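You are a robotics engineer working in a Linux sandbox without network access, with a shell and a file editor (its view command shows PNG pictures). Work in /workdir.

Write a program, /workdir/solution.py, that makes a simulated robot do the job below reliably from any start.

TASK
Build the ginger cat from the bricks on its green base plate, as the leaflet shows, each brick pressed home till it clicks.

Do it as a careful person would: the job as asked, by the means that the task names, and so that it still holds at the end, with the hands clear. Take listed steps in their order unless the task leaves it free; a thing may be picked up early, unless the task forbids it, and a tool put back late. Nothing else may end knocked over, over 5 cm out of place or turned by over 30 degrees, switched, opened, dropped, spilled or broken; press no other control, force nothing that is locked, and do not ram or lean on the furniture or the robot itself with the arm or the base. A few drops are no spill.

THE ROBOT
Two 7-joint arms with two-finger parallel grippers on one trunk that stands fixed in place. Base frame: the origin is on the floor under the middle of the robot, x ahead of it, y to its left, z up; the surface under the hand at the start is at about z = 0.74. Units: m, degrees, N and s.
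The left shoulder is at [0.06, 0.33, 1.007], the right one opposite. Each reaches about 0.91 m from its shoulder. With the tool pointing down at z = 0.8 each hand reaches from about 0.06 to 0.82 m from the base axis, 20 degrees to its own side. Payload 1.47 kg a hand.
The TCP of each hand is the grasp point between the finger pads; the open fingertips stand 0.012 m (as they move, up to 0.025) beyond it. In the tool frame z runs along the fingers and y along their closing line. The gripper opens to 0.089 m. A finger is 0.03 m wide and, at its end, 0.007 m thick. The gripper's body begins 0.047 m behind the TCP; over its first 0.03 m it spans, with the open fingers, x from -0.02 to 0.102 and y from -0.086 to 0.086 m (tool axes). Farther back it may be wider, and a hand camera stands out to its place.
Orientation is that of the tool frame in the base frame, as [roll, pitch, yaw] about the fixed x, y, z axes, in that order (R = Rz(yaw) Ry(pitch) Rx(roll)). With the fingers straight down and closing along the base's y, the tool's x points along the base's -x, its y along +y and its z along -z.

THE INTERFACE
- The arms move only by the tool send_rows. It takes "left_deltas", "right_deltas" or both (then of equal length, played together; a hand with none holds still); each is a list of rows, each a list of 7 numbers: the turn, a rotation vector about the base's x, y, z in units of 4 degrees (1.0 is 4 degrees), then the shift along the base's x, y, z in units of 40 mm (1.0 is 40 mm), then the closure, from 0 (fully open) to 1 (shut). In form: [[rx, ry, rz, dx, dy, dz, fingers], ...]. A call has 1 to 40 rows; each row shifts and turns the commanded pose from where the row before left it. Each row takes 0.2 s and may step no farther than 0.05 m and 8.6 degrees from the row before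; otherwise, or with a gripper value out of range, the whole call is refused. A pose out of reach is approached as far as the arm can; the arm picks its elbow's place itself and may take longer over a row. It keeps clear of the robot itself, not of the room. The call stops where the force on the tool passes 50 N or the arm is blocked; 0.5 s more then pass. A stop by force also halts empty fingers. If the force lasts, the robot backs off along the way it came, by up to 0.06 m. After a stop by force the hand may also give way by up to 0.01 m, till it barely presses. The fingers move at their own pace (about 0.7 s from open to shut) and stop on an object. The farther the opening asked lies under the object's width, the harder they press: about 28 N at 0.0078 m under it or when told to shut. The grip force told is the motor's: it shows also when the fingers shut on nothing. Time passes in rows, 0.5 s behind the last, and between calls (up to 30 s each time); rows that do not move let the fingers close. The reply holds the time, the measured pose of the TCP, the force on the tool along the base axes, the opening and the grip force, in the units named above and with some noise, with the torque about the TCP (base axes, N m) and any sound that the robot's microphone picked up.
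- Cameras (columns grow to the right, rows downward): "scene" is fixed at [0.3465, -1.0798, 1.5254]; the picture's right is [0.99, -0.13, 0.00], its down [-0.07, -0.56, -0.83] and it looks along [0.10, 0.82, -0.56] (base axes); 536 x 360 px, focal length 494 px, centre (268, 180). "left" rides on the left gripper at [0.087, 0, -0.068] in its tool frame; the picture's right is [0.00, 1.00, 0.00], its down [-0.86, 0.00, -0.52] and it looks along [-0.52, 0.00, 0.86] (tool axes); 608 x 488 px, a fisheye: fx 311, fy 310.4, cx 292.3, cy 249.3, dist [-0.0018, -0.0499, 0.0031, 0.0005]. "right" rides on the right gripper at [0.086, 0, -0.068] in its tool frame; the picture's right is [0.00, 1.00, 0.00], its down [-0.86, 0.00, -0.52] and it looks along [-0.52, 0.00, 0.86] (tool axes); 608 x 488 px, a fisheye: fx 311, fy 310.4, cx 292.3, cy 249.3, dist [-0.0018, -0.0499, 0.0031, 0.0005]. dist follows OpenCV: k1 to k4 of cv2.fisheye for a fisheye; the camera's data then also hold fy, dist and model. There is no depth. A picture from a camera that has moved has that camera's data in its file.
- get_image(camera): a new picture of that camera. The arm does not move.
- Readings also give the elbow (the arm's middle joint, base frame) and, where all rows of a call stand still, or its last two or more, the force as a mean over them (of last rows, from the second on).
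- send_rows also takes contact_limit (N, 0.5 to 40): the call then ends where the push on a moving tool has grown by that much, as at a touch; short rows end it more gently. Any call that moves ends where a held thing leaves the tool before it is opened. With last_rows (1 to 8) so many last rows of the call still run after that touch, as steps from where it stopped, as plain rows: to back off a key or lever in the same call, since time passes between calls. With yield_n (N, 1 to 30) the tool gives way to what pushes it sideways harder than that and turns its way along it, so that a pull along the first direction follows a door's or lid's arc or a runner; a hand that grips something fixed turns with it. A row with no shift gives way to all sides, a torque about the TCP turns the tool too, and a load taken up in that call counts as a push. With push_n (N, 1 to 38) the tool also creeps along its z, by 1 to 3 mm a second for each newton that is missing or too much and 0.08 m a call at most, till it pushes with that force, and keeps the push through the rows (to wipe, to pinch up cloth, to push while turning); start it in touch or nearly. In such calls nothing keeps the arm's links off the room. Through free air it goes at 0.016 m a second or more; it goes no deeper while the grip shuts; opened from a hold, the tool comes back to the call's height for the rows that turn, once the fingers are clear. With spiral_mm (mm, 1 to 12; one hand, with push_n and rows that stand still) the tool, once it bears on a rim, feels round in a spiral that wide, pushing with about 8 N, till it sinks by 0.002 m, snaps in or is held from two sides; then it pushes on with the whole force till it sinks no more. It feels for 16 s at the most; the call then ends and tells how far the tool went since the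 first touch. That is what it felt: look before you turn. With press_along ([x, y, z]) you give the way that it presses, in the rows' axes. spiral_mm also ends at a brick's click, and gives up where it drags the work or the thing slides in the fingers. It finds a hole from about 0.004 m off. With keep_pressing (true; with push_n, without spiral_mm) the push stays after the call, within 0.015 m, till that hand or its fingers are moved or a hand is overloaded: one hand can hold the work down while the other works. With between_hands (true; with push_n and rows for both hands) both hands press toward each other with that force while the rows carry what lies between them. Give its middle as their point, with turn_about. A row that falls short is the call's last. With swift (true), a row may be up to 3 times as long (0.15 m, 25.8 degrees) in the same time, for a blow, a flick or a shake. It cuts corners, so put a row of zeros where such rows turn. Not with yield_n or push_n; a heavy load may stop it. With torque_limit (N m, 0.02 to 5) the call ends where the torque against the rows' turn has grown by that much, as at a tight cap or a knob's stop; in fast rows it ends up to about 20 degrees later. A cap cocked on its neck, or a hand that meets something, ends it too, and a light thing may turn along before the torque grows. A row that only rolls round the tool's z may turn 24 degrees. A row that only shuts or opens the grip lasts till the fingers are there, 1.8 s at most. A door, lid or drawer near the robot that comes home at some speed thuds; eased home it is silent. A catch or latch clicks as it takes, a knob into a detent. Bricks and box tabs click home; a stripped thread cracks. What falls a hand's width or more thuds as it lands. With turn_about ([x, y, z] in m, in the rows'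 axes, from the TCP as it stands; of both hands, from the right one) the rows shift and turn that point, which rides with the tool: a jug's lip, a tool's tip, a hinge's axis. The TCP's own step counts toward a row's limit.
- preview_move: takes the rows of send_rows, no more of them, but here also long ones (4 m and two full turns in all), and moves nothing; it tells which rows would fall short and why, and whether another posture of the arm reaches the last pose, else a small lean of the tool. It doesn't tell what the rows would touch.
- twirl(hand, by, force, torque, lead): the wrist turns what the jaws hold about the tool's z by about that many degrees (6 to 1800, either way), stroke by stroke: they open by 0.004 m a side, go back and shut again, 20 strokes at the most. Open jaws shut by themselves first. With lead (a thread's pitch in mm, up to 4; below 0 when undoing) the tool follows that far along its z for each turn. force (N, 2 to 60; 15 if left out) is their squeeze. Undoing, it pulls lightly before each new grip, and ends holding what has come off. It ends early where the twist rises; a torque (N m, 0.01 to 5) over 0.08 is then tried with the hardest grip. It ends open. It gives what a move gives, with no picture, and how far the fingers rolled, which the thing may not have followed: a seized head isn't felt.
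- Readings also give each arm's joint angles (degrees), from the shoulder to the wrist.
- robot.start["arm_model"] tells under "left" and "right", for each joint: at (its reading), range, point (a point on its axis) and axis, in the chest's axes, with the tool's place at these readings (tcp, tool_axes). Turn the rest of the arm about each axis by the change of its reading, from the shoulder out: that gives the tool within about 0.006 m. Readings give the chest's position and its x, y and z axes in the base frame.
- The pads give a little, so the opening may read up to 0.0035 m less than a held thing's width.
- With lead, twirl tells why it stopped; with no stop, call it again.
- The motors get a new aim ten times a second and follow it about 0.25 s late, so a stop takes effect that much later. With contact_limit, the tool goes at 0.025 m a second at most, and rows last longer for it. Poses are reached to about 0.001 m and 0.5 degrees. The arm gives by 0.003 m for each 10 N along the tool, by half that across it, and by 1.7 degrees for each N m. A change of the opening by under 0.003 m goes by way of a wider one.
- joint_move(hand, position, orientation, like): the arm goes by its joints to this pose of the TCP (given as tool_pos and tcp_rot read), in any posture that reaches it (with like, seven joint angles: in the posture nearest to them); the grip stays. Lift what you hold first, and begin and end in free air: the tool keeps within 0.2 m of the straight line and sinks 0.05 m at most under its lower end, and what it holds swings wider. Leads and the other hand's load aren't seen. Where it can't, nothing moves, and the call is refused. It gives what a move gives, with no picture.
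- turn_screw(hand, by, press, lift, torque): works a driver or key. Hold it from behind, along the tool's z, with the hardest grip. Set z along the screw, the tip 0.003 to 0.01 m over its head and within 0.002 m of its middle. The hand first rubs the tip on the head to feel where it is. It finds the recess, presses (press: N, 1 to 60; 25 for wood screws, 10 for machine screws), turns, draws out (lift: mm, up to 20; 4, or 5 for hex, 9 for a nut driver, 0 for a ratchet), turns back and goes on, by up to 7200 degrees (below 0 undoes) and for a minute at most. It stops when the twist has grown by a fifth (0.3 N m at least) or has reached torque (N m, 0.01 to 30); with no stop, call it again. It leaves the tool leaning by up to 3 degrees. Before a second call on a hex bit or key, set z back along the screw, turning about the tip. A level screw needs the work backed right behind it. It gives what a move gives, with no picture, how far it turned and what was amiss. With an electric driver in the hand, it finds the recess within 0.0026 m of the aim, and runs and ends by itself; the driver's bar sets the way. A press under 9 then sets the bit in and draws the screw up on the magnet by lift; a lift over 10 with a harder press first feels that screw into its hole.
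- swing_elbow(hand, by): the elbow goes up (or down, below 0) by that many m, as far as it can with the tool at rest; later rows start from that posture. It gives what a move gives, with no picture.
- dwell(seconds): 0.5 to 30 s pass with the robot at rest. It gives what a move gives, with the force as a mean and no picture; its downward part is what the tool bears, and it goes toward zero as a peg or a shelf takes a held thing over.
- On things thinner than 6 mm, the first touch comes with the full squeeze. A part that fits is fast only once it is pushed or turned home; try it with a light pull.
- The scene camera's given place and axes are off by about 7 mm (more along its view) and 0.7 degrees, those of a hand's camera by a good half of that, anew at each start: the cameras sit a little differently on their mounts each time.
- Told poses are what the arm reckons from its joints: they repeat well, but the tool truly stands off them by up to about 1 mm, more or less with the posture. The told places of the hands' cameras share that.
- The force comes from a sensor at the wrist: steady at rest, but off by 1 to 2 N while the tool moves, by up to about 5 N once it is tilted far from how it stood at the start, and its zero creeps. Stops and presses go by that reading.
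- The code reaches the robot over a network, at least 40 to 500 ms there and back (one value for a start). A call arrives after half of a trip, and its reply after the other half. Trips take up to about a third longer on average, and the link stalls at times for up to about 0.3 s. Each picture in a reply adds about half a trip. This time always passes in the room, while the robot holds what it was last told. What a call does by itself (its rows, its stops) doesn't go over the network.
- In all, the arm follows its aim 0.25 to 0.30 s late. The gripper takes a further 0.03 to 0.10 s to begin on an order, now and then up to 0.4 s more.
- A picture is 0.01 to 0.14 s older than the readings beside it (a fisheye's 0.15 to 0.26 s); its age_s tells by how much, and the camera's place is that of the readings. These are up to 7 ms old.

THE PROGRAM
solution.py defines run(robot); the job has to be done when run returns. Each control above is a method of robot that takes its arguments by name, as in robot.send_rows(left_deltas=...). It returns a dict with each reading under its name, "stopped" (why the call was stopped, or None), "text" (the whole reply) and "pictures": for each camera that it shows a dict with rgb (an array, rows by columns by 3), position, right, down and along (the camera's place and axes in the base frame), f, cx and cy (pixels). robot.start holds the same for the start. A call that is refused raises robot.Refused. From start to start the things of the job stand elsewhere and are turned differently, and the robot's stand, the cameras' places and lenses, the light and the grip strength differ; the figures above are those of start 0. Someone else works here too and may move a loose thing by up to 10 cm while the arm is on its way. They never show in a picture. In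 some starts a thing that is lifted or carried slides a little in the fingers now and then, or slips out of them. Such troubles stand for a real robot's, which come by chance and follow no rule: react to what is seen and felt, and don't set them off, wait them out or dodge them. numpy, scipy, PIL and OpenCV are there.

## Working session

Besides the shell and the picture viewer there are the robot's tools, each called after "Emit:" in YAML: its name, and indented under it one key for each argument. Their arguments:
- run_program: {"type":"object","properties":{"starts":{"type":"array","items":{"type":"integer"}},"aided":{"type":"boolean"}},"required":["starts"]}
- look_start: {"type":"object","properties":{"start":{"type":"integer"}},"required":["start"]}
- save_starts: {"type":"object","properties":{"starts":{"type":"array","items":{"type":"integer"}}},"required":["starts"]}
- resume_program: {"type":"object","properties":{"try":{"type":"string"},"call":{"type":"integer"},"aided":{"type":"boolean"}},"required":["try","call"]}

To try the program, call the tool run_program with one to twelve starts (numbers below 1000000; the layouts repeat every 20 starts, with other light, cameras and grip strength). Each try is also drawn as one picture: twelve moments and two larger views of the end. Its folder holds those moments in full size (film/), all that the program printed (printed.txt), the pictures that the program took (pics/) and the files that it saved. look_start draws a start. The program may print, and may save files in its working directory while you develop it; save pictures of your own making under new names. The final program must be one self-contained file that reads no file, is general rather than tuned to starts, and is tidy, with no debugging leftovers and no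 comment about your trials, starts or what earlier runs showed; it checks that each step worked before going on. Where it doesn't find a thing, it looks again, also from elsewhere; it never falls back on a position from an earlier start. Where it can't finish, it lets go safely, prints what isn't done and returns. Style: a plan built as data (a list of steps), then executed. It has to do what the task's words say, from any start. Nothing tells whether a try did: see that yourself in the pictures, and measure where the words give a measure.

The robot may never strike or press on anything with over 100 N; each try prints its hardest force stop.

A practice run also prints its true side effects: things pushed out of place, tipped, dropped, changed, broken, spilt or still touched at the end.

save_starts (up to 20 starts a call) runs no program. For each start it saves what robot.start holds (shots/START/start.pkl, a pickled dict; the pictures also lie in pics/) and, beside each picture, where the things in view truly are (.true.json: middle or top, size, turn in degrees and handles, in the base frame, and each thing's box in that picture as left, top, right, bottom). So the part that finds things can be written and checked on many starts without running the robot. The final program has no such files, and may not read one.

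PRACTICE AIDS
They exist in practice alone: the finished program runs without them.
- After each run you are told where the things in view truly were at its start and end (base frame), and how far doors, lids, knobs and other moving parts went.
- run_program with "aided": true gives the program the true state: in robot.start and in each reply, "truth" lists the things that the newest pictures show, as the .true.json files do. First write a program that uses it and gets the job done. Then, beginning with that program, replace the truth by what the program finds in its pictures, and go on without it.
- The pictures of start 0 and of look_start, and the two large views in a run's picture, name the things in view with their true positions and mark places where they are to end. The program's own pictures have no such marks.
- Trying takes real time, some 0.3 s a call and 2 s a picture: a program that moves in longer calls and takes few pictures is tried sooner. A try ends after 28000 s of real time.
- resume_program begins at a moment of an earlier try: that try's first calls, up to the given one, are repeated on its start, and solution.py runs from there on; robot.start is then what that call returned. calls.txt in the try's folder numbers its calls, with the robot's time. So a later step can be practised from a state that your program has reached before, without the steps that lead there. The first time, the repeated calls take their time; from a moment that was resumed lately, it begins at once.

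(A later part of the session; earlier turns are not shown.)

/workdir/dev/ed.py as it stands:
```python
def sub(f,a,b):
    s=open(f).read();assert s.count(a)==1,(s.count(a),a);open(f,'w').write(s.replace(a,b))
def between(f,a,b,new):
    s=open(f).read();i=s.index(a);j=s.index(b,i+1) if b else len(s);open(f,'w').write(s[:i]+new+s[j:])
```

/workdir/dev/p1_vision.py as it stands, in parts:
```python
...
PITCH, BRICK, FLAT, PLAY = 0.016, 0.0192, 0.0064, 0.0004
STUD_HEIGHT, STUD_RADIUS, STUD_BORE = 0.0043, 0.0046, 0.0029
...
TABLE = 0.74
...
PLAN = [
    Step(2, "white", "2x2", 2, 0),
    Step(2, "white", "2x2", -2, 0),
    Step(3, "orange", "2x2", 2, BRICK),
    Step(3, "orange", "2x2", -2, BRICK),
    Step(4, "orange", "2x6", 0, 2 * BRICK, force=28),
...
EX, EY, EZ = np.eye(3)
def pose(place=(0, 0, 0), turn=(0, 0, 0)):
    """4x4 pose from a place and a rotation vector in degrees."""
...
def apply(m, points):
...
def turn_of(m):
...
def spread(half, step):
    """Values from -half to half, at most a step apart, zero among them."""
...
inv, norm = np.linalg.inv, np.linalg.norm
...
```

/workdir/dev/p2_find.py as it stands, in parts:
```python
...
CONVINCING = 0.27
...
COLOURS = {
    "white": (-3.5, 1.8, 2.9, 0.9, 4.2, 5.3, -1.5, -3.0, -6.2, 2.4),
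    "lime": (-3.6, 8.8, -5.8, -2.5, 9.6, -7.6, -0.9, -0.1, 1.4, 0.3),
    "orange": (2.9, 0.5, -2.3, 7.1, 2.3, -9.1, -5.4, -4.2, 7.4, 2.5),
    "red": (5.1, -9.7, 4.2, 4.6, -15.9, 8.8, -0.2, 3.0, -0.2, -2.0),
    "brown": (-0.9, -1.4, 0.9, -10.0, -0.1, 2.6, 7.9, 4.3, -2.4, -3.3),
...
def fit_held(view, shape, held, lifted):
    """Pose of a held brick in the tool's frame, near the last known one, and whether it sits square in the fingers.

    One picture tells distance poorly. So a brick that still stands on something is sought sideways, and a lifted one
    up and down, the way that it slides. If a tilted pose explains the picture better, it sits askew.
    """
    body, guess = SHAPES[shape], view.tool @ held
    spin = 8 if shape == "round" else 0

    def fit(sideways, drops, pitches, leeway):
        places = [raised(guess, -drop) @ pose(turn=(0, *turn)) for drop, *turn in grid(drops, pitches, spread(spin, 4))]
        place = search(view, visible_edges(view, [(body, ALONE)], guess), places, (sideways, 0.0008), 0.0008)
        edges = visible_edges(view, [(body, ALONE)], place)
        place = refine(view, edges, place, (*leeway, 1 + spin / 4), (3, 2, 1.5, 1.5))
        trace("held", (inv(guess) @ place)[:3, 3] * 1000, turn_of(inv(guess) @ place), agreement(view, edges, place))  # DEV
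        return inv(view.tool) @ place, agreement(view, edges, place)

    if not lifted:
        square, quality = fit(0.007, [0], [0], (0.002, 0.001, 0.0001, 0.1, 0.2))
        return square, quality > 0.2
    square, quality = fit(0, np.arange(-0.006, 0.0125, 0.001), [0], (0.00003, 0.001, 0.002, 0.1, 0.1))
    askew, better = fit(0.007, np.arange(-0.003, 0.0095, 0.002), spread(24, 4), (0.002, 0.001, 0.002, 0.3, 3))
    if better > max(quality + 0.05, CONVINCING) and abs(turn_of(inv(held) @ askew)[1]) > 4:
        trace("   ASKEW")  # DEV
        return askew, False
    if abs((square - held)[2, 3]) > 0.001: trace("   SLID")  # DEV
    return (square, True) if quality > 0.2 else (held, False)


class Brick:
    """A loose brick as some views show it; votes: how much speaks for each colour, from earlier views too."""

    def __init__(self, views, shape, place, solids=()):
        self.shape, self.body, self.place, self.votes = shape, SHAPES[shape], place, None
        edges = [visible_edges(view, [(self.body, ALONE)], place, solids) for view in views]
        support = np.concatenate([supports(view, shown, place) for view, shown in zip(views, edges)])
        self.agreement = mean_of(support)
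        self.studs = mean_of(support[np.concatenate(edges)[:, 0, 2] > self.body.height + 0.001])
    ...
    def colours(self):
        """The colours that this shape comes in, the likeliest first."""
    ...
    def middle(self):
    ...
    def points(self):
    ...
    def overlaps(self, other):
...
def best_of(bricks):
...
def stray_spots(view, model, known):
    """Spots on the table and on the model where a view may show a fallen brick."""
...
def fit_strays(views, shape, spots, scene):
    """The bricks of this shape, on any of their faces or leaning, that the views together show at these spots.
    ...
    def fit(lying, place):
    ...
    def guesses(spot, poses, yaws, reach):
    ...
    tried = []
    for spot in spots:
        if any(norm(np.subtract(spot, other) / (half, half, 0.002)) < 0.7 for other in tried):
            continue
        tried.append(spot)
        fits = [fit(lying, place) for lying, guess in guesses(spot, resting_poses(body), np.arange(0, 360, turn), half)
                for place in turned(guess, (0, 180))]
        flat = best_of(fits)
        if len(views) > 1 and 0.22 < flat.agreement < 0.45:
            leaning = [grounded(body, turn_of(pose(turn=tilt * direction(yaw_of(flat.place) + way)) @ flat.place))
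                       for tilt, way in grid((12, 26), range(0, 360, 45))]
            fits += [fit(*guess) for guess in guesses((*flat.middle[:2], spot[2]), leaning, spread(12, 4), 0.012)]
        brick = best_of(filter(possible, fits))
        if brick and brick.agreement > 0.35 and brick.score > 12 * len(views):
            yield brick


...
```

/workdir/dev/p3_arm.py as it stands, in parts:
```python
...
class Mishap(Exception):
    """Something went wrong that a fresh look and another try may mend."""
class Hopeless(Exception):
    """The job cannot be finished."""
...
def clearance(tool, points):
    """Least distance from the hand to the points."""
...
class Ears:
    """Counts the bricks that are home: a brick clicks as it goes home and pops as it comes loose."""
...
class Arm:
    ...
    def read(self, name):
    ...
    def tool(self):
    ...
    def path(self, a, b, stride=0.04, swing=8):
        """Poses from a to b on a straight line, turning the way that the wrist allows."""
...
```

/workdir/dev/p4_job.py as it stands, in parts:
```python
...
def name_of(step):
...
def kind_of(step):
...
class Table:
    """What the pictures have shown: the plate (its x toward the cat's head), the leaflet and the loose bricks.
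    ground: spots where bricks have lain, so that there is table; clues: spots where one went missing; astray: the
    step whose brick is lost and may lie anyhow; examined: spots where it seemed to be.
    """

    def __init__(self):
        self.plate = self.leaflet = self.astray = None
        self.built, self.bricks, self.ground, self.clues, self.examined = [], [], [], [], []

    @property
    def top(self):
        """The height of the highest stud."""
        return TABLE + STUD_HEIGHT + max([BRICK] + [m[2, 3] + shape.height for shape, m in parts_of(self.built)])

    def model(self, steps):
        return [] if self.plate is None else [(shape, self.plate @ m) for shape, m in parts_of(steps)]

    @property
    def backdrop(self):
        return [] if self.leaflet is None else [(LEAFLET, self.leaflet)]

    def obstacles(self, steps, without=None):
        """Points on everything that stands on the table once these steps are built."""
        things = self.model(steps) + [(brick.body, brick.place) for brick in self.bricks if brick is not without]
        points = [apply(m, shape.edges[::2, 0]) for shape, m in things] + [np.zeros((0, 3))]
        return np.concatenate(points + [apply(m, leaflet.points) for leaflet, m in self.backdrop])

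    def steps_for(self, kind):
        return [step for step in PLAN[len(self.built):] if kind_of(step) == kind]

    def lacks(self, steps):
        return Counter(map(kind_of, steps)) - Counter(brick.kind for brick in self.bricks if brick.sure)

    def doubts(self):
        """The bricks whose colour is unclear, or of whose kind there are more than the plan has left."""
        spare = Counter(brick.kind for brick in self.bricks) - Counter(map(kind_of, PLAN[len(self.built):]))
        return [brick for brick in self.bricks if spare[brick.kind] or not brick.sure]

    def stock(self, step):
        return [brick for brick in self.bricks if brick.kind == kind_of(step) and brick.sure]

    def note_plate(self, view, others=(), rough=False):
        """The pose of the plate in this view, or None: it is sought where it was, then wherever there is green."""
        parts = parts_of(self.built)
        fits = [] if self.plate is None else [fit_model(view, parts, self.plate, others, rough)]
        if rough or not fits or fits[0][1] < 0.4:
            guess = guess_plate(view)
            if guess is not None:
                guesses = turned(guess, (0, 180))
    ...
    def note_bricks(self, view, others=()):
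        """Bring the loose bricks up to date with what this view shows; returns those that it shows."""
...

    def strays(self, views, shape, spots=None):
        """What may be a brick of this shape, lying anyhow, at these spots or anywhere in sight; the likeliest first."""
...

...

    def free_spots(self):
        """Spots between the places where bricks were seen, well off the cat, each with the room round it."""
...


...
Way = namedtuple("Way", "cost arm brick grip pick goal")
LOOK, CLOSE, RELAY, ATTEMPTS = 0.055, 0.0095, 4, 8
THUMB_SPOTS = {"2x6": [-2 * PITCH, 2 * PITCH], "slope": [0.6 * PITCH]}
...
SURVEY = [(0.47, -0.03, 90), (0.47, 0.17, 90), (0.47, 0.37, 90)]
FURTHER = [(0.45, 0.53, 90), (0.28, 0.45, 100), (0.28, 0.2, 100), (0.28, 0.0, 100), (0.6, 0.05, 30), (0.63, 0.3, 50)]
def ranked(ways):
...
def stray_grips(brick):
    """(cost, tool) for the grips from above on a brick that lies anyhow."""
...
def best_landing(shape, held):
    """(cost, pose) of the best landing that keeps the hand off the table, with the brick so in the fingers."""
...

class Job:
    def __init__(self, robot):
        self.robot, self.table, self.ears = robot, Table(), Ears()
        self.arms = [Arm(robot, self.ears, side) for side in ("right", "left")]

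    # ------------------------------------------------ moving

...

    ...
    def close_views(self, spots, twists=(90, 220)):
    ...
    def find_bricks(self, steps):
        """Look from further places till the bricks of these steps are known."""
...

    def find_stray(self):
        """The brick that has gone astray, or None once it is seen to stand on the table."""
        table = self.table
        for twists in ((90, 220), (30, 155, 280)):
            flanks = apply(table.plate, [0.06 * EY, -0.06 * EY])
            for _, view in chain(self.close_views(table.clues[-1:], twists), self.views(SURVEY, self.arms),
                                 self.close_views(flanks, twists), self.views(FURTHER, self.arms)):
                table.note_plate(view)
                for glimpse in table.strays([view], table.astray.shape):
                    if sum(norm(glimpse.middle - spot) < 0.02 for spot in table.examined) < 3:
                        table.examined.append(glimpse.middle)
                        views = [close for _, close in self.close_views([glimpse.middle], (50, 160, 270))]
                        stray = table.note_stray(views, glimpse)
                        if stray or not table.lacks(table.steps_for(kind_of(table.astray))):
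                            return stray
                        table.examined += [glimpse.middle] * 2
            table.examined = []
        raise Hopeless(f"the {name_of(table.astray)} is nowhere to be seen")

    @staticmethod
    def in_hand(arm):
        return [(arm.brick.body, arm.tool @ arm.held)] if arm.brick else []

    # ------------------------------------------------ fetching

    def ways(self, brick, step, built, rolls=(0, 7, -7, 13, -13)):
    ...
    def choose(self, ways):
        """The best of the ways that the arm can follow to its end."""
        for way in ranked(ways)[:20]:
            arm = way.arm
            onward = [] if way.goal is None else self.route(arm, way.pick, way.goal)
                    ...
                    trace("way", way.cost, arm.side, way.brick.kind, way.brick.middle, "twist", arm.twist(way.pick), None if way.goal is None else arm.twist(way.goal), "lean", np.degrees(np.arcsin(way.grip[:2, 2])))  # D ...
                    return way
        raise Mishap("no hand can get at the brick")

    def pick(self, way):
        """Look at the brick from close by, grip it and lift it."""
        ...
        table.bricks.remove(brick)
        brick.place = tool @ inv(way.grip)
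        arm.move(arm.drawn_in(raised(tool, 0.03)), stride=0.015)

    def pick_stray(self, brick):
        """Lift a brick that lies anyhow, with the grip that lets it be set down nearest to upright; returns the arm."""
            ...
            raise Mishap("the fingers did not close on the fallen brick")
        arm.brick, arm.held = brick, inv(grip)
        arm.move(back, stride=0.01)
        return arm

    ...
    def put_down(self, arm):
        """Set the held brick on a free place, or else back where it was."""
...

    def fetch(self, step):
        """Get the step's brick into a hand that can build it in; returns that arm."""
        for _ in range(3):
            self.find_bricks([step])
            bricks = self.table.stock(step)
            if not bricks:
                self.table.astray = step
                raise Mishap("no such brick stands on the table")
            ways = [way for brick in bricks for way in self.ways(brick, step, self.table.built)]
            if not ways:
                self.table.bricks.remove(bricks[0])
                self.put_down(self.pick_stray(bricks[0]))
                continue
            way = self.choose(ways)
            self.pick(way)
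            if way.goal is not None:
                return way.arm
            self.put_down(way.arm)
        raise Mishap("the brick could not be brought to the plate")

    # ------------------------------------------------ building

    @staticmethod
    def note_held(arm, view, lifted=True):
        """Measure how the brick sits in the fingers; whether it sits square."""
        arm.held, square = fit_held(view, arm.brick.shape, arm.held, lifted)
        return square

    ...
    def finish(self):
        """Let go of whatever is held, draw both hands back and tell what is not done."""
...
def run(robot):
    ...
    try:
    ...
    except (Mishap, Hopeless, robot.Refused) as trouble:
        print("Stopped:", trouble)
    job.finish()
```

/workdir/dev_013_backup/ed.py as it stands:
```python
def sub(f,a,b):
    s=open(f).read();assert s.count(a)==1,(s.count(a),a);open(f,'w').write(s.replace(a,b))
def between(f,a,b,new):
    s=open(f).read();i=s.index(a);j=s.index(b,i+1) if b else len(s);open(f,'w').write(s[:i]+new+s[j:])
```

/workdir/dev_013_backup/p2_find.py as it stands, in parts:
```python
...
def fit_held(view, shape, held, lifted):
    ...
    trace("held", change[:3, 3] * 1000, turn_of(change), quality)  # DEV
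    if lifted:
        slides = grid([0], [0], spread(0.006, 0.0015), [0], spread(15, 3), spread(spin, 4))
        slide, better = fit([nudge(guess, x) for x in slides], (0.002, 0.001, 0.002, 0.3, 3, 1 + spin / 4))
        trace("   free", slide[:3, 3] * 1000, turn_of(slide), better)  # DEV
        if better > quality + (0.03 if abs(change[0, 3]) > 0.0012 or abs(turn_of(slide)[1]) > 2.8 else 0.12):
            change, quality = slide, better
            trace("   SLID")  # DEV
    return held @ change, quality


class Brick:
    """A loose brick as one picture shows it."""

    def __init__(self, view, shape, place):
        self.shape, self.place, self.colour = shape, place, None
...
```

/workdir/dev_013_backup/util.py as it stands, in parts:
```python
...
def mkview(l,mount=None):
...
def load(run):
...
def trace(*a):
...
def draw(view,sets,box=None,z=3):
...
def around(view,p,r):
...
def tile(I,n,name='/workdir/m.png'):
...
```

```bash
cd /workdir; cp dev/p[0-9]_*.py keep/; F=' gap \| plate \| held \|   \. \|-> \[\|elbow\|unwind\|preview'; grep -v "$F" runs/022_start322/trace.txt | awk '/slipped/{p=1} p' | grep -v "click\|gripped\|way " | cut -c1-190 | head -64
```

```text
234/51 MISHAP the brick slipped out of the fingers
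234/51 == brown 2x2 of panel 5
237/52 strays 1 (([0.483 -0.252 0.749] 1 0.638 61)) of 13
243/55 strays 3 (([0.483 -0.252 0.749] 1 0.667 200)) of 3
246/56 close-up [-0.17 0.35 -0.12] -0.0633 0.728 room 0.038 [-33.75 0.74 -0.80 6.92 26.39]
270/60 == orange 2x2 of panel 5
273/61 close-up [0.11 0.08 -0.01] -0.244 0.719 room 0.0643 [-31.70 0.64 38.90 8.27 -16.09]
279/62 MISHAP the brick slipped out of the fingers
279/62 == orange 2x2 of panel 5
281/63 strays 1 () of 13
283/64 strays 1 () of 17
285/65 strays 1 (([0.433 0.143 0.755] 97 0.56 15) ([0.417 -0.068 0.843] 89 0.724 18) ([0.410 -0.104 0.843] 90 0.846 19)) of 13
293/68 strays 3 () of 3
293/68 dropped from the map (orange 2x2) [0.440 -0.123 0.750] ((orange slope))
293/68 dropped from the map (orange slope) [0.439 -0.126 0.750] ((orange 2x2))
297/69 close-up [0.02 0.20 0.00] -0.142 0.582 room 0.0266 [-30.92 4.76 39.86 2.62 -16.26]
321/73 == red flat of panel 6
326/74 close-up [0.58 1.32 -0.01] -0.368 0.646 room 0.0351 [-24.02 -11.59 11.36 22.01 1.99]
351/78 == orange 2x2 of panel 6
355/79 close-up [-0.08 -0.66 0.03] -0.0698 0.703 room 0.0388 [-31.62 3.09 38.09 4.68 -14.20]
377/83 == white 2x4 of panel 7
380/84 close-up [0.79 0.39 -0.11] -0.248 0.625 room 0.0203 [25.43 -1.92 -6.86 -11.83 -4.78]
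403/88 == brown 2x2 of panel 7
407/89 close-up [0.31 0.73 0.05] 0.385 0.63 room 0.0224 [-32.01 0.06 -3.43 6.38 28.45]
431/93 == lime 1x2 of panel 8
434/94 close-up [0.22 -0.21 -0.07] 0.288 0.648 room 0.1 [-6.90 25.16 12.14 -33.86 3.44]
456/98 == orange 2x2 of panel 8
463/99 dropped from the map (orange 2x2) [0.439 -0.123 0.750] ((orange slope))
463/99 MISHAP the brick is not where it was seen
463/99 == orange 2x2 of panel 8
467/101 dropped from the map (orange slope) [0.439 -0.121 0.750] ((orange 2x2))
474/102 close-up [0.32 0.51 0.03] -0.758 0.341 room 0.0035 [-18.19 -0.94 21.16 6.66 -8.71]
476/102    ! right (stopped in row 13 (right hand): the force on the tool changed by as much as was asked; the commanded pose now lies on the row's line, as far along as ) [0.440 -0.134 0.77
476/102 MISHAP the fingers met something beside the brick
476/102 == orange 2x2 of panel 8
481/103 dropped from the map (orange 2x2) [0.439 -0.122 0.750] ((orange slope))
481/103 MISHAP the brick is not where it was seen
481/103 == orange 2x2 of panel 8
486/105 dropped from the map (orange slope) [0.439 -0.122 0.750] ((orange 2x2))
491/106 close-up [0.56 0.48 -0.02] -5.8 0.357 room 0.00351 [-19.11 -1.00 21.32 7.00 -8.23]
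493/106    ! right (stopped in row 13 (right hand): the force on the tool changed by as much as was asked; the commanded pose now lies on the row's line, as far along as ) [0.439 -0.134 0.77
493/106 MISHAP the fingers met something beside the brick
493/106 == orange 2x2 of panel 8
498/107 dropped from the map (orange 2x2) [0.439 -0.122 0.750] ((orange slope))
498/107 MISHAP the brick is not where it was seen
498/107 == orange 2x2 of panel 8
502/109 dropped from the map (orange slope) [0.440 -0.122 0.750] ((orange 2x2))
507/110 dropped from the map (orange 2x2) [0.439 -0.122 0.750] ((orange slope))
507/110 MISHAP the brick is not where it was seen
507/110 == orange 2x2 of panel 8
511/112 dropped from the map (orange slope) [0.440 -0.122 0.750] ((orange 2x2))
516/113 dropped from the map (orange 2x2) [0.439 -0.122 0.750] ((orange slope))
516/113 MISHAP the brick is not where it was seen
516/113 == orange 2x2 of panel 8
520/115 dropped from the map (orange slope) [0.440 -0.122 0.750] ((orange 2x2))
526/116 dropped from the map (orange 2x2) [0.439 -0.122 0.750] ((orange slope))
526/116 MISHAP the brick is not where it was seen
```

```bash
cd /workdir; for s in 320 323 328 335; do echo $s; grep -B5 "did not close" runs/022_start$s/trace.txt | grep "close-up\|gripped\|held" | cut -c1-150; done
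```

```text
320
215/44 close-up [-0.09 -0.47 -0.13] -0.0973 0.556 room 0.0159 [-13.11 -0.68 -3.77 1.90 15.32]
218/44 gripped 0.0315 27.2 [0.20 -0.20 0.40] [0.91 0.61 -0.22] [0.00 -0.10 0.39]
219/45 held [0.01 0.02 -0.01] [0.00 -0.00 0.08] 0.186
225/46 close-up [0.23 0.44 0.03] -0.128 0.574 room 0.0161 [-18.37 -0.41 -4.40 2.90 19.82]
228/46 gripped 0.0315 28.2 [0.00 -0.40 0.20] [0.03 0.87 -0.39] [-0.20 0.10 -0.14]
229/47 held [-0.18 0.13 -0.00] [0.00 -0.00 -0.02] 0.143
235/48 close-up [1.05 -0.18 0.03] -0.0892 0.592 room 0.0172 [-22.07 -0.25 -4.80 3.65 22.94]
238/48 gripped 0.0319 28.1 [-0.20 -0.30 0.90] [0.77 -0.30 -1.27] [0.10 -0.00 -0.03]
239/49 held [-0.50 0.13 -0.00] [-0.00 0.00 0.13] 0.156
245/50 close-up [-0.59 0.47 -0.04] 0.669 0.565 room 0.0166 [-24.22 -0.15 -5.02 4.07 24.75]
248/50 gripped 0.0315 27.5 [-0.20 -0.10 1.40] [-0.03 -0.79 -0.31] [0.10 0.10 0.14]
249/51 held [-0.26 0.12 -0.00] [0.00 0.00 -0.18] 0.179
323
79/21 close-up [0.66 0.64 -0.23] -0.256 0.655 room 0.0212 [28.88 -3.64 -4.41 -10.59 -10.19]
82/21 gripped 0 22.2 [-0.40 -0.10 0.10] [0.24 0.65 -0.42] [-0.00 -0.10 -0.03]
328
360/69 close-up [0.21 -0.95 -0.02] 0.12 0.645 room 0.0211 [-24.81 0.38 -2.07 4.51 21.54]
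363/69 gripped 0 17.2 [-0.20 0.80 0.50] [0.14 0.97 -0.55] [-0.00 -0.10 -0.09]
335
277/56 close-up [-0.08 -0.31 -0.05] -0.176 0.644 room 0.0586 [-31.18 -15.69 16.68 30.19 -0.25]
280/56 gripped 0 21.1 [-0.20 -0.40 0.30] [-0.35 -0.48 -0.16] [0.10 -0.10 -0.08]
```

```bash
cd /workdir; python - <<'E'
import glob,re,collections
for f in sorted(glob.glob('runs/022_*/trace.txt')+glob.glob('runs/016_*/trace.txt')):
    step=None; G=collections.defaultdict(list); prev=''; H=collections.defaultdict(list); lastid=None
    for l in open(f):
        w=l.split()
        if w[1]=='==': step=w[2]
        if w[1]=='held' and w[0]!=lastid:
            (G if 'gripped' in prev else H)[step].append(float(w[-1])); lastid=w[0]
        prev=l
    print(f[5:17],'grip',{k[:2]:round(min(v),2) for k,v in G.items()},'lifted',{k[:2]:round(min(v),2) for k,v in H.items()})
E
cd dev; OMP_NUM_THREADS=1 python - <<'E'
from util import *
L=load('022_start320'); I=[]
for i in (45,47,53,54):
    v=mkview(L[i]); I.append(draw(v,[],around(v,apply(v.tool@L[i]['held'],[0,0,.01]),70),2))
L=load('022_start322')
for i in (63,65,66,67,68,99,101,102):
    v=mkview(L[i]); I.append(draw(v,[],around(v,np.array([.44,-.119,.757]),70),2))
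tile(I,4)
E
```

```text
016_start104 grip {'wh': 0.6, 'or': 0.54, 'br': 0.41, 're': 0.47} lifted {'wh': 0.57, 'or': 0.53, 'br': 0.44, 're': 0.47}
016_start106 grip {'wh': 0.5, 'or': 0.47, 'br': 0.47, 're': 0.5, 'li': 0.43} lifted {'wh': 0.55, 'or': 0.53, 'br': 0.46, 're': 0.59, 'li': 0.48}
016_start107 grip {'wh': 0.52, 'or': 0.47, 'br': 0.48, 're': 0.54, 'li': 0.35} lifted {'wh': 0.6, 'or': 0.62, 'br': 0.57, 're': 0.64, 'li': 0.56}
016_start110 grip {'wh': 0.47, 'or': 0.35, 'br': 0.4, 're': 0.38, 'li': 0.35} lifted {'wh': 0.43, 'or': 0.4, 'br': 0.26, 're': 0.33, 'li': 0.35}
016_start112 grip {'wh': 0.56, 'or': 0.54, 'br': 0.55, 're': 0.58, 'li': 0.53} lifted {'wh': 0.56, 'or': 0.4, 'br': 0.36, 're': 0.49, 'li': 0.45}
016_start113 grip {'wh': 0.53, 'or': 0.53, 'br': 0.35, 're': 0.64, 'li': 0.29} lifted {'wh': 0.6, 'or': 0.54, 'br': 0.45, 're': 0.52, 'li': 0.49}
016_start114 grip {'wh': 0.6, 'or': 0.48, 'br': 0.47, 're': 0.64, 'li': 0.51} lifted {'wh': 0.54, 'or': 0.45, 'br': 0.31, 're': 0.49, 'li': 0.39}
016_start115 grip {'wh': 0.46, 'or': 0.43, 'br': 0.54, 're': 0.52, 'li': 0.54} lifted {'wh': 0.57, 'or': 0.54, 'br': 0.5, 're': 0.62, 'li': 0.48}
016_start116 grip {'wh': 0.57, 'or': 0.56, 'br': 0.48, 're': 0.61, 'li': 0.55} lifted {'wh': 0.6, 'or': 0.52, 'br': 0.51, 're': 0.59, 'li': 0.48}
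016_start117 grip {'wh': 0.45, 'or': 0.44, 'br': 0.38, 're': 0.59, 'li': 0.48} lifted {'wh': 0.5, 'or': 0.35, 'br': 0.35, 're': 0.58, 'li': 0.46}
016_start118 grip {'wh': 0.47, 'or': 0.5, 'br': 0.51, 're': 0.63, 'li': 0.52} lifted {'wh': 0.54, 'or': 0.48, 'br': 0.41, 're': 0.53, 'li': 0.51}
016_start119 grip {'wh': 0.47, 'or': 0.47, 'br': 0.4, 're': 0.46, 'li': 0.43} lifted {'wh': 0.52, 'or': 0.53, 'br': 0.44, 're': 0.52, 'li': 0.51}
022_start320 grip {'wh': 0.53, 'or': 0.35, 'br': 0.14, 're': 0.45, 'li': 0.33} lifted {'wh': 0.53, 'or': 0.5, 'br': 0.38, 're': 0.53, 'li': 0.46}
022_start321 grip {'wh': 0.5, 'or': 0.58, 'br': 0.56, 're': 0.7, 'li': 0.59} lifted {'wh': 0.45, 'or': 0.52, 'br': 0.4, 're': 0.6, 'li': 0.51}
022_start322 grip {'wh': 0.55, 'or': 0.58, 'br': 0.42, 're': 0.49, 'li': 0.62} lifted {'wh': 0.55, 'or': 0.46, 'br': 0.4, 're': 0.47, 'li': 0.48}
022_start323 grip {'wh': 0.45, 'or': 0.44, 'br': 0.36, 're': 0.4, 'li': 0.57} lifted {'wh': 0.52, 'or': 0.48, 'br': 0.45, 're': 0.53, 'li': 0.49}
022_start324 grip {'wh': 0.48, 'or': 0.58, 'br': 0.41, 're': 0.56, 'li': 0.57} lifted {'wh': 0.58, 'or': 0.44, 'br': 0.41, 're': 0.49, 'li': 0.53}
022_start325 grip {'wh': 0.61, 'or': 0.56, 'br': 0.44, 're': 0.64, 'li': 0.49} lifted {'wh': 0.63, 'or': 0.4, 'br': 0.35, 're': 0.49, 'li': 0.54}
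022_start328 grip {'wh': 0.52, 'or': 0.54, 'br': 0.51, 're': 0.65, 'li': 0.49} lifted {'wh': 0.52, 'or': 0.47, 'br': 0.36, 're': 0.53, 'li': 0.47}
022_start329 grip {'wh': 0.47, 'or': 0.45, 'br': 0.32, 're': 0.43, 'li': 0.58} lifted {'wh': 0.46, 'or': 0.39, 'br': 0.3, 're': 0.43, 'li': 0.44}
022_start331 grip {'wh': 0.45, 'or': 0.48, 'br': 0.28, 're': 0.5, 'li': 0.4} lifted {'wh': 0.48, 'or': 0.34, 'br': 0.24, 're': 0.43, 'li': 0.43}
022_start333 grip {'wh': 0.5, 'or': 0.52, 'br': 0.3, 're': 0.57, 'li': 0.33} lifted {'wh': 0.52, 'or': 0.53, 'br': 0.42, 're': 0.52, 'li': 0.51}
022_start335 grip {'wh': 0.56, 'or': 0.31, 'br': 0.44, 're': 0.49, 'li': 0.53} lifted {'wh': 0.51, 'or': 0.52, 'br': 0.42, 're': 0.54, 'li': 0.52}
022_start336 grip {'wh': 0.51, 'or': 0.47, 'br': 0.41, 're': 0.56, 'li': 0.38} lifted {'wh': 0.56, 'or': 0.49, 'br': 0.38, 're': 0.56, 'li': 0.43}
```

View /workdir/m.png

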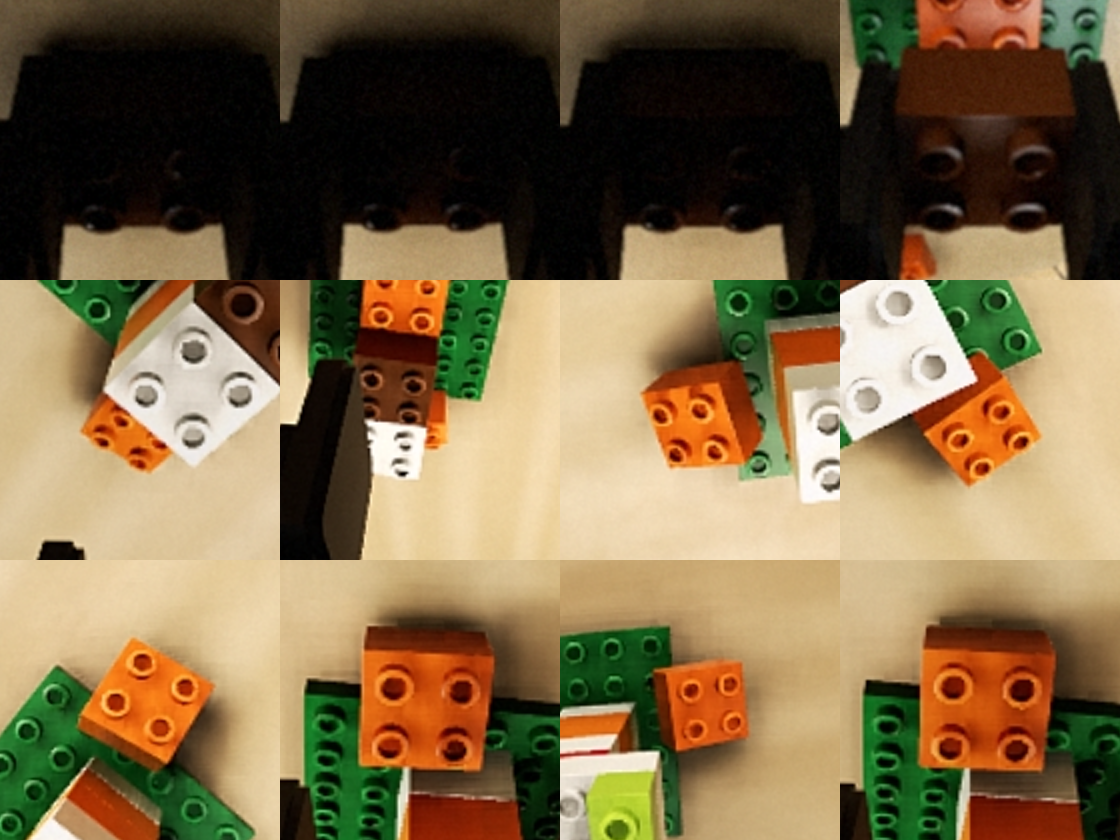

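```bash
cd /workdir; python - <<'E'
import sys; sys.path.insert(0,'dev')
from ed import *
f='dev/p2_find.py'
between(f,"    if not lifted:\n        square, quality","class Brick:",'''    if lifted:
        square, quality = fit(0, np.arange(-0.006, 0.0125, 0.001), [0], (0.00003, 0.001, 0.002, 0.1, 0.1))
        askew, better = fit(0.007, np.arange(-0.003, 0.0095, 0.002), spread(24, 4), (0.002, 0.001, 0.002, 0.3, 3))
        if better > max(quality + 0.05, CONVINCING) and abs(turn_of(inv(held) @ askew)[1]) > 4:
            trace("   ASKEW")  # DEV
            return askew, False
    else:
        square, quality = fit(0.007, [0], [0], (0.002, 0.001, 0.0001, 0.1, 0.2))
    if abs((square - held)[2, 3]) > 0.001: trace("   SLID")  # DEV
    needed = 0.08 if norm((square - held)[:3, 3]) < 0.0015 else 0.18
    return (square, True) if quality > needed else (held, False)


''')
sub(f,"If a tilted pose explains the picture better, it sits askew.\n","If a tilted pose explains the picture better, it sits askew. In deep shade\n    only the outline shows, which is enough to confirm the known pose.\n")
sub(f,'''        if len(views) > 1 and 0.22 < flat.agreement < 0.45:
''','''        if 0.22 < flat.agreement < CLEAR and (len(views) > 1 or spot[2] == TABLE):
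''')
sub(f,'''            fits += [fit(*guess) for guess in guesses((*flat.middle[:2], spot[2]), leaning, spread(12, 4), 0.012)]
''','''            leaning = [fit(*guess) for guess in guesses((*flat.middle[:2], spot[2]), leaning, spread(12, 4), 0.012)]
            fits += [brick for brick in leaning if brick.score > 20 * len(views)]
''')
f='dev/p4_job.py'
between(f,"    def strays(self, views","    def free_spots",'''    @property
    def known(self):
        """(shape, pose) of the loose bricks that are beyond doubt."""
        doubts = self.doubts()
        return [(brick.body, brick.place) for brick in self.bricks if brick not in doubts]

    def glimpses(self, view):
        """Whatever in a view may be the brick that has gone astray, the likeliest first."""
        model, known = self.model(self.built), self.known
        spots = stray_spots(view, model, known + self.backdrop)
        fits = list(fit_strays([view], self.astray.shape, spots, model + known))
        fits += [brick for brick in find_bricks(view, model + known + self.backdrop) if brick.colours[0] == self.astray.colour]
        fits = [a for a in fits if a is best_of(b for b in fits if a.overlaps(b))]
        trace("strays 1", [(b.middle, round(np.degrees(np.arccos(b.place[2, 2]))), b.agreement, round(b.score)) for b in fits], "of", len(spots))  # DEV
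        return sorted(fits, key=lambda brick: -brick.score)

    def note_stray(self, views, glimpse):
        """The brick of a glimpse, if close views show that it is there and does not stand on the table."""
        self.note_plate(views[-1])
        levels = TABLE, TABLE + FLAT + STUD_HEIGHT, max(TABLE + BRICK + STUD_HEIGHT, glimpse.points[:, 2].min())
        spots, before = [(*glimpse.middle[:2], z) for z in levels], list(self.bricks)
        stray = best_of(fit_strays(views, self.astray.shape, spots, self.model(self.built) + self.known))
        trace("strays 3", stray and (stray.middle, round(np.degrees(np.arccos(stray.place[2, 2]))), stray.agreement, round(stray.score)))  # DEV
        seen = [brick for view in views for brick in self.note_bricks(view)]
        self.bricks = [brick for brick in self.bricks if brick.agreement > CLEAR or any(map(brick.overlaps, before))]
        if stray is None or stray.stands or stray.score < sum(brick.score for brick in seen if brick.overlaps(stray)):
            return None
        self.bricks = [brick for brick in self.bricks if not brick.overlaps(stray)]
        self.clues.append(stray.middle)
        stray.votes = {colour: 10 * (colour == self.astray.colour) for colour in COLOURS}
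        return stray

''')
between(f,"    def find_stray(self):","    @staticmethod\n    def in_hand",'''    def find_stray(self):
        """The brick that has gone astray, or None once it is seen to stand on the table."""
        table, steps = self.table, self.table.steps_for(kind_of(self.table.astray))
        for twists in ((90, 220), (30, 155, 280)):
            clue = [table.plate[:3, 3], *table.clues][-1]
            flanks = apply(table.plate, [0.07 * EY, -0.07 * EY, 0.1 * EX, -0.1 * EX])
            spots = [clue, *sorted(flanks, key=lambda flank: norm(flank - clue))]
            near = sum(norm((spot - clue)[:2]) < 0.1 for spot in spots)
            for _, view in chain(self.close_views(spots[:near], twists), self.views(SURVEY, self.arms),
                                 self.close_views(spots[near:], twists), self.views(FURTHER, self.arms)):
                table.note_plate(view)
                for glimpse in table.glimpses(view):
                    if sum(norm(glimpse.middle - spot) < 0.02 for spot in table.examined) < 4:
                        table.examined.append(glimpse.middle)
                        views = [close for _, close in self.close_views([glimpse.middle], (50, 160, 270))]
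                        stray = table.note_stray(views, glimpse)
                        if stray or not table.lacks(steps):
                            return stray
                        table.examined += [glimpse.middle] * 3
            table.examined = []
            if not table.lacks(steps):
                return None
        raise Hopeless(f"the {name_of(table.astray)} is nowhere to be seen")

''')
sub(f,'''class Job:
    def __init__(self, robot):
        self.robot, self.table, self.ears = robot, Table(), Ears()
''','''class Job:
    """Carries out the plan. tried: the grips that were chosen since the last one that held."""

    def __init__(self, robot):
        self.robot, self.table, self.ears, self.tried = robot, Table(), Ears(), []
''')
sub(f,'''        """The best of the ways that the arm can follow to its end."""
        for way in ranked(ways)[:20]:
''','''        """The best of the ways that the arm can follow to its end, rather not one that has just failed."""
        def failures(pick):
            return sum(norm((pick - other)[:3, 3]) < 0.015 and norm(pick - other) < 0.4 for other in self.tried)

        for way in ranked(way._replace(cost=way.cost + 3 * failures(way.pick)) for way in ways)[:20]:
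''')
sub(f,'''                    return way
''','''                    self.tried.append(way.pick)
                    return way
''')
sub(f,'''        brick.place = tool @ inv(way.grip)
''','''        brick.place, self.tried = tool @ inv(way.grip), []
''')
sub(f,'''        arm.brick, arm.held = brick, inv(grip)
''','''        arm.brick, arm.held, self.tried = brick, inv(grip), []
''')
between(f,"    def fetch(self, step):","    # ------------------------------------------------ building",'''    def fetch(self, step):
        """Get the step's brick into a hand that can build it in; returns that arm."""
        table = self.table
        for _ in range(3):
            self.find_bricks([step])
            for brick in table.stock(step):
                if sum(norm(brick.middle[:2] - pick[:2, 3]) < 0.025 for pick in self.tried) >= 3:
                    table.bricks.remove(brick)
                    table.clues.append(brick.middle)
                    self.tried = []
            bricks = table.stock(step)
            if not bricks:
                table.astray = step
                raise Mishap("no such brick stands squarely on the table")
            ways = [way for brick in bricks for way in self.ways(brick, step, table.built)]
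            if not ways:
                table.bricks.remove(bricks[0])
                self.put_down(self.pick_stray(bricks[0]))
                continue
            way = self.choose(ways)
            self.pick(way)
            if way.goal is not None:
                return way.arm
            self.put_down(way.arm)
        raise Mishap("the brick could not be brought to the plate")

''')
sub(f,"0.055, 0.0095, 4, 8","0.055, 0.0095, 4, 10")
E
sed -n 1,55p dev/p1_vision.py; grep -n "CONVINCING =" dev/p*.py
```

```text
"""Build the brick cat of the leaflet on its base plate.

Things are found by fitting edge models of them to the pictures of the hand cameras. Each hand camera is
calibrated on the base plate. A held brick and the model are measured in one picture, lined up, and the brick is
pressed straight down until it clicks.
"""
from collections import Counter, namedtuple
from contextlib import suppress
from copy import copy
from functools import cache
from itertools import chain, product

import cv2
import numpy as np
from scipy.optimize import least_squares
from scipy.spatial.transform import Rotation

# ---------------------------------------------------------------------------------------------------- the plan

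PITCH, BRICK, FLAT, PLAY = 0.016, 0.0192, 0.0064, 0.0004
STUD_HEIGHT, STUD_RADIUS, STUD_BORE = 0.0043, 0.0046, 0.0029
WALL, TUBE_RADIUS, TUBE_BORE = 0.003, 0.0065, 0.0042
TABLE = 0.74

# along: the brick's middle in studs from the plate's middle, toward the head; height: its foot above the plate;
# turn: degrees about the vertical; force: the most that it is pressed with, in N; hold: the middle of the studs that
# it goes onto, in studs from its own; beside: a neighbour stands on its head side.
Step = namedtuple("Step", "panel colour shape along height turn force hold beside", defaults=(0, 18, 0, False))
PLAN = [
    Step(2, "white", "2x2", 2, 0),
    Step(2, "white", "2x2", -2, 0),
    Step(3, "orange", "2x2", 2, BRICK),
    Step(3, "orange", "2x2", -2, BRICK),
    Step(4, "orange", "2x6", 0, 2 * BRICK, force=28),
    Step(5, "white", "2x2", 2, 3 * BRICK),
    Step(5, "brown", "2x2", 0, 3 * BRICK, beside=True),
    Step(5, "orange", "2x2", -2, 3 * BRICK, beside=True),
    Step(6, "red", "flat", 2, 4 * BRICK),
    Step(6, "orange", "2x2", -3, 4 * BRICK, force=10, hold=0.5),
    Step(7, "white", "2x4", 2, 4 * BRICK + FLAT),
    Step(7, "brown", "2x2", -3, 5 * BRICK),
    Step(8, "lime", "1x2", 3.5, 5 * BRICK + FLAT, force=9),
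    Step(8, "orange", "2x2", 2, 5 * BRICK + FLAT, beside=True),
    Step(8, "lime", "1x2", 0.5, 5 * BRICK + FLAT, force=9, beside=True),
    Step(9, "orange", "slope", 3, 6 * BRICK + FLAT, turn=180),
    Step(9, "orange", "slope", 1, 6 * BRICK + FLAT, beside=True),
    Step(9, "white", "round", -3, 6 * BRICK),
]
KINDS = {(step.colour, step.shape) for step in PLAN}

# ---------------------------------------------------------------------------------------------------- geometry

EX, EY, EZ = np.eye(3)


dev/p2_find.py:5:CONVINCING = 0.27
```

```bash
cd /workdir; sed -n 1,12p dev/p2_find.py; python - <<'E'
import sys; sys.path.insert(0,'dev')
from ed import *
sub('dev/p2_find.py',"CONVINCING = 0.27","CONVINCING, CLEAR = 0.27, 0.45  # degrees of agreement between an edge model and a picture")
E
cat > dev/t28.py <<'E'
from util import *
import util
for run,singles,trio,k in eval(sys.argv[1]):
    L=load(run); l=L[singles[0]]; S=[mkview(L[j]) for j in singles]; V=[mkview(L[j]) for j in trio]; del L
    T=Table(); T.plate,T.leaflet,T.built=l['plate'],l['leaflet'],PLAN[:l['built']]
    for kk,p in l['bricks']:
        b=Brick(V[:1],kk[1],p); b.votes={c:10*(c==kk[0]) for c in COLOURS}; T.bricks.append(b)
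    T.astray=T.steps_for(k)[0]; A=[]
    d=lambda g: g and (g.shape,g.middle,round(np.degrees(np.arccos(g.place[2,2]))),round(g.agreement,2),round(g.score))
    for v in S:
        t=time.time(); G=T.glimpses(v); A+=G; print(run,[d(g) for g in G],'%.0fs'%(time.time()-t))
    t=time.time(); r=T.note_stray(V,best_of(A)); print('  ->',d(r),'%.0fs'%(time.time()-t))
    if r:
        ob=T.obstacles(T.built); W=[(c+best_landing(r.shape,inv(tool)@r.place)[0],clearance(tool,ob),tool[:3,2]) for c,tool in stray_grips(r)]
        print('   grips',len(W),sorted((w for w in W if w[1]>.003),key=lambda w:w[0])[:1])
E
cd dev; (OMP_NUM_THREADS=1 timeout 500 python -u t28.py "[('022_start322',(63,64,65,66,67,68),(66,67,68),('orange','2x2'))]" &  OMP_NUM_THREADS=1 timeout 500 python -u t28.py "[('021_start13',(41,45),(42,43,44),('orange','2x6')),('020_start4',(92,93),(94,95,96),('brown','2x2')),('020_start1',(64,69),(70,71,72),('white','round'))]" > /tmp/o2; wait; cat /tmp/o2)
```

```text
# ---------------------------------------------------------------------------------------------------- finding things

WORK_AREA = np.array([[0.15, -0.66], [0.88, 0.66]])
ALONE = np.eye(4)
CONVINCING = 0.27

# Weights for each colour: of a brick top's darkest and middling RGB, of the table's RGB round it, and a constant.
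COLOURS = {
    "white": (-3.5, 1.8, 2.9, 0.9, 4.2, 5.3, -1.5, -3.0, -6.2, 2.4),
    "lime": (-3.6, 8.8, -5.8, -2.5, 9.6, -7.6, -0.9, -0.1, 1.4, 0.3),
    "orange": (2.9, 0.5, -2.3, 7.1, 2.3, -9.1, -5.4, -4.2, 7.4, 2.5),
    "red": (5.1, -9.7, 4.2, 4.6, -15.9, 8.8, -0.2, 3.0, -0.2, -2.0),
022_start322 [] 10s
022_start322 [('2x2', array([ 0.438, -0.118,  0.753]), 25, 0.66, 66)] 13s
022_start322 [('2x2', array([ 0.41 , -0.103,  0.843]), 90, 0.84, 19), ('2x2', array([0.433, 0.143, 0.755]), 97, 0.56, 15)] 9s
022_start322 [('2x2', array([ 0.439, -0.118,  0.754]), 25, 0.63, 69)] 14s
022_start322 [('slope', array([ 0.439, -0.126,  0.75 ]), 0, 0.41, 23)] 10s
021_start13 [('2x6', array([ 0.622, -0.321,  0.763]), 13, 0.46, 96)] 59s
021_start13 [] 26s
  -> ('2x6', array([ 0.619, -0.323,  0.767]), 32, 0.62, 530) 85s
   grips 224 [(np.float64(0.9313017688358114), np.float64(0.003019662930761839), array([-0.133, -0.54 , -0.831]))]
020_start4 [] 6s
020_start4 [('2x2', array([ 0.455, -0.051,  0.766]), 90, 0.45, 21)] 6s
  -> ('2x2', array([ 0.455, -0.051,  0.766]), 90, 0.39, 51) 18s
   grips 551 []
020_start1 [('round', array([0.434, 0.06 , 0.75 ]), 0, 0.34, 10)] 10s
020_start1 [('round', array([0.434, 0.052, 0.75 ]), 0, 0.33, 10)] 15s
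  -> ('round', array([0.436, 0.054, 0.77 ]), 12, 0.58, 139) 31s
   grips 525 [(np.float64(0.49981952589840434), np.float64(0.029449631027906063), array([-0.09 , -0.183, -0.979]))]/workdir/dev/p4_job.py:122: RuntimeWarning: invalid value encountered in arccos
  trace("strays 1", [(b.middle, round(np.degrees(np.arccos(b.place[2, 2]))), b.agreement, round(b.score)) for b in fits], "of", len(spots))  # DEV
Traceback (most recent call last):
  File "/workdir/dev/t28.py", line 11, in <module>
    t=time.time(); G=T.glimpses(v); A+=G; print(run,[d(g) for g in G],'%.0fs'%(time.time()-t))
                     ~~~~~~~~~~^^^
  File "/workdir/dev/p4_job.py", line 122, in glimpses
    trace("strays 1", [(b.middle, round(np.degrees(np.arccos(b.place[2, 2]))), b.agreement, round(b.score)) for b in fits], "of", len(spots))  # DEV
                                  ~~~~~^^^^^^^^^^^^^^^^^^^^^^^^^^^^^^^^^^^^^^
ValueError: cannot convert float NaN to integer
```

```bash
cd /workdir; python - <<'E'
import re
f='dev/p4_job.py'; s=open(f).read()
s=re.sub(r"round\(np.degrees\(np.arccos\((\w+)\.place\[2, 2\]\)\)\)",r"round(np.degrees(np.arccos(np.clip(\1.place[2, 2], -1, 1))))",s); open(f,'w').write(s)
f='dev/t28.py'; s=open(f).read()
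s=re.sub(r"round\(np.degrees\(np.arccos\((\w+)\.place\[2,2\]\)\)\)",r"round(np.degrees(np.arccos(np.clip(\1.place[2, 2], -1, 1))))",s); open(f,'w').write(s)
import sys; sys.path.insert(0,'dev')
from ed import *
sub('dev/p4_job.py','''        print("Stopped:", trouble)
    job.finish()''','''        print("Stopped:", trouble)
    finally:
        job.finish()''')
E
cd dev; OMP_NUM_THREADS=1 timeout 500 python -u t28.py "[('022_start322',(64,68),(66,67,68),('orange','2x2'))]"; cd ..; python dev/sumr.py 022 | cut -c1-250
```

```text
022_start322 [('2x2', array([ 0.438, -0.118,  0.753]), 25, 0.66, 67)] 16s
022_start322 [('2x2', array([ 0.439, -0.123,  0.75 ]), 0, 0.55, 40)] 10s
  -> ('2x2', array([ 0.439, -0.118,  0.755]), 25, 0.67, 195) 19s
   grips 471 [(np.float64(1.0574699706709587), np.float64(0.005675812798541864), array([ 0.001,  0.208, -0.978]))]
022_start320 net 18 b2x2:208 L | b2x2:221 L | b2x2:231 L | b2x2:241 L | o2x2:338 L~! | l1x2:479 L~! | oslope:504 RT!
022_start321 net 18 o2x2:128 L | w2x2:189 Rx! | o2x2:431 Lx! | l1x2:473 L | l1x2:476 L<thud stopped in row> | l1x2:487 RPRPLPR | l1x2:577 Rx! | oslope:645 L~!
022_start322 net 13 w2x2:71 L | o2x2:134 L | b2x2:223 R<thud stopped in row> | o2x2:270 R<thud stopped in row> | o2x2:456 R | o2x2:463 R | o2x2:476 R | o2x2:481 R | o2x2:493 R | o2x2:498 R | o2x2:507 R | o2x2:516 R
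022_start323 net 18 w2x2:34 Rx! | w2x2:76 R | w2x2:84 R | o2x6:167 RPL! | l1x2:470 R | oslope:502 Lx! | wround:572 Rox | wround:598 PToT!T!L!
022_start324 net 18 
022_start325 net 18 rflat:287 Rx! | o2x2:330 L!o! | b2x2:386 Lo!! | oslope:495 R | oslope:498 LPR!
022_start328 net 18 b2x2:356 L | b2x2:365 L | l1x2:452 Lx!
022_start329 net 18 w2x2:61 Rx! | o2x6:154 RPL!
022_start331 net 18 w2x2:84 R~! | o2x2:138 Rx! | o2x6:205 LPR! | w2x2:253 R~! | o2x2:357 R~! | w2x4:381 R~! | o2x2:458 Rx! | oslope:523 LPR! | oslope:573 LPRx!
022_start333 net 18 w2x2:187 Rx! | b2x2:359 LPR! | l1x2:404 Rx! | l1x2:479 R | l1x2:492 LPR! | oslope:536 R
022_start335 net 18 w2x2:37 Rx! | rflat:273 L | rflat:282 L | o2x2:315 Rx!
022_start336 net 18 rflat:253 Rx! | oslope:455 Rx!
```

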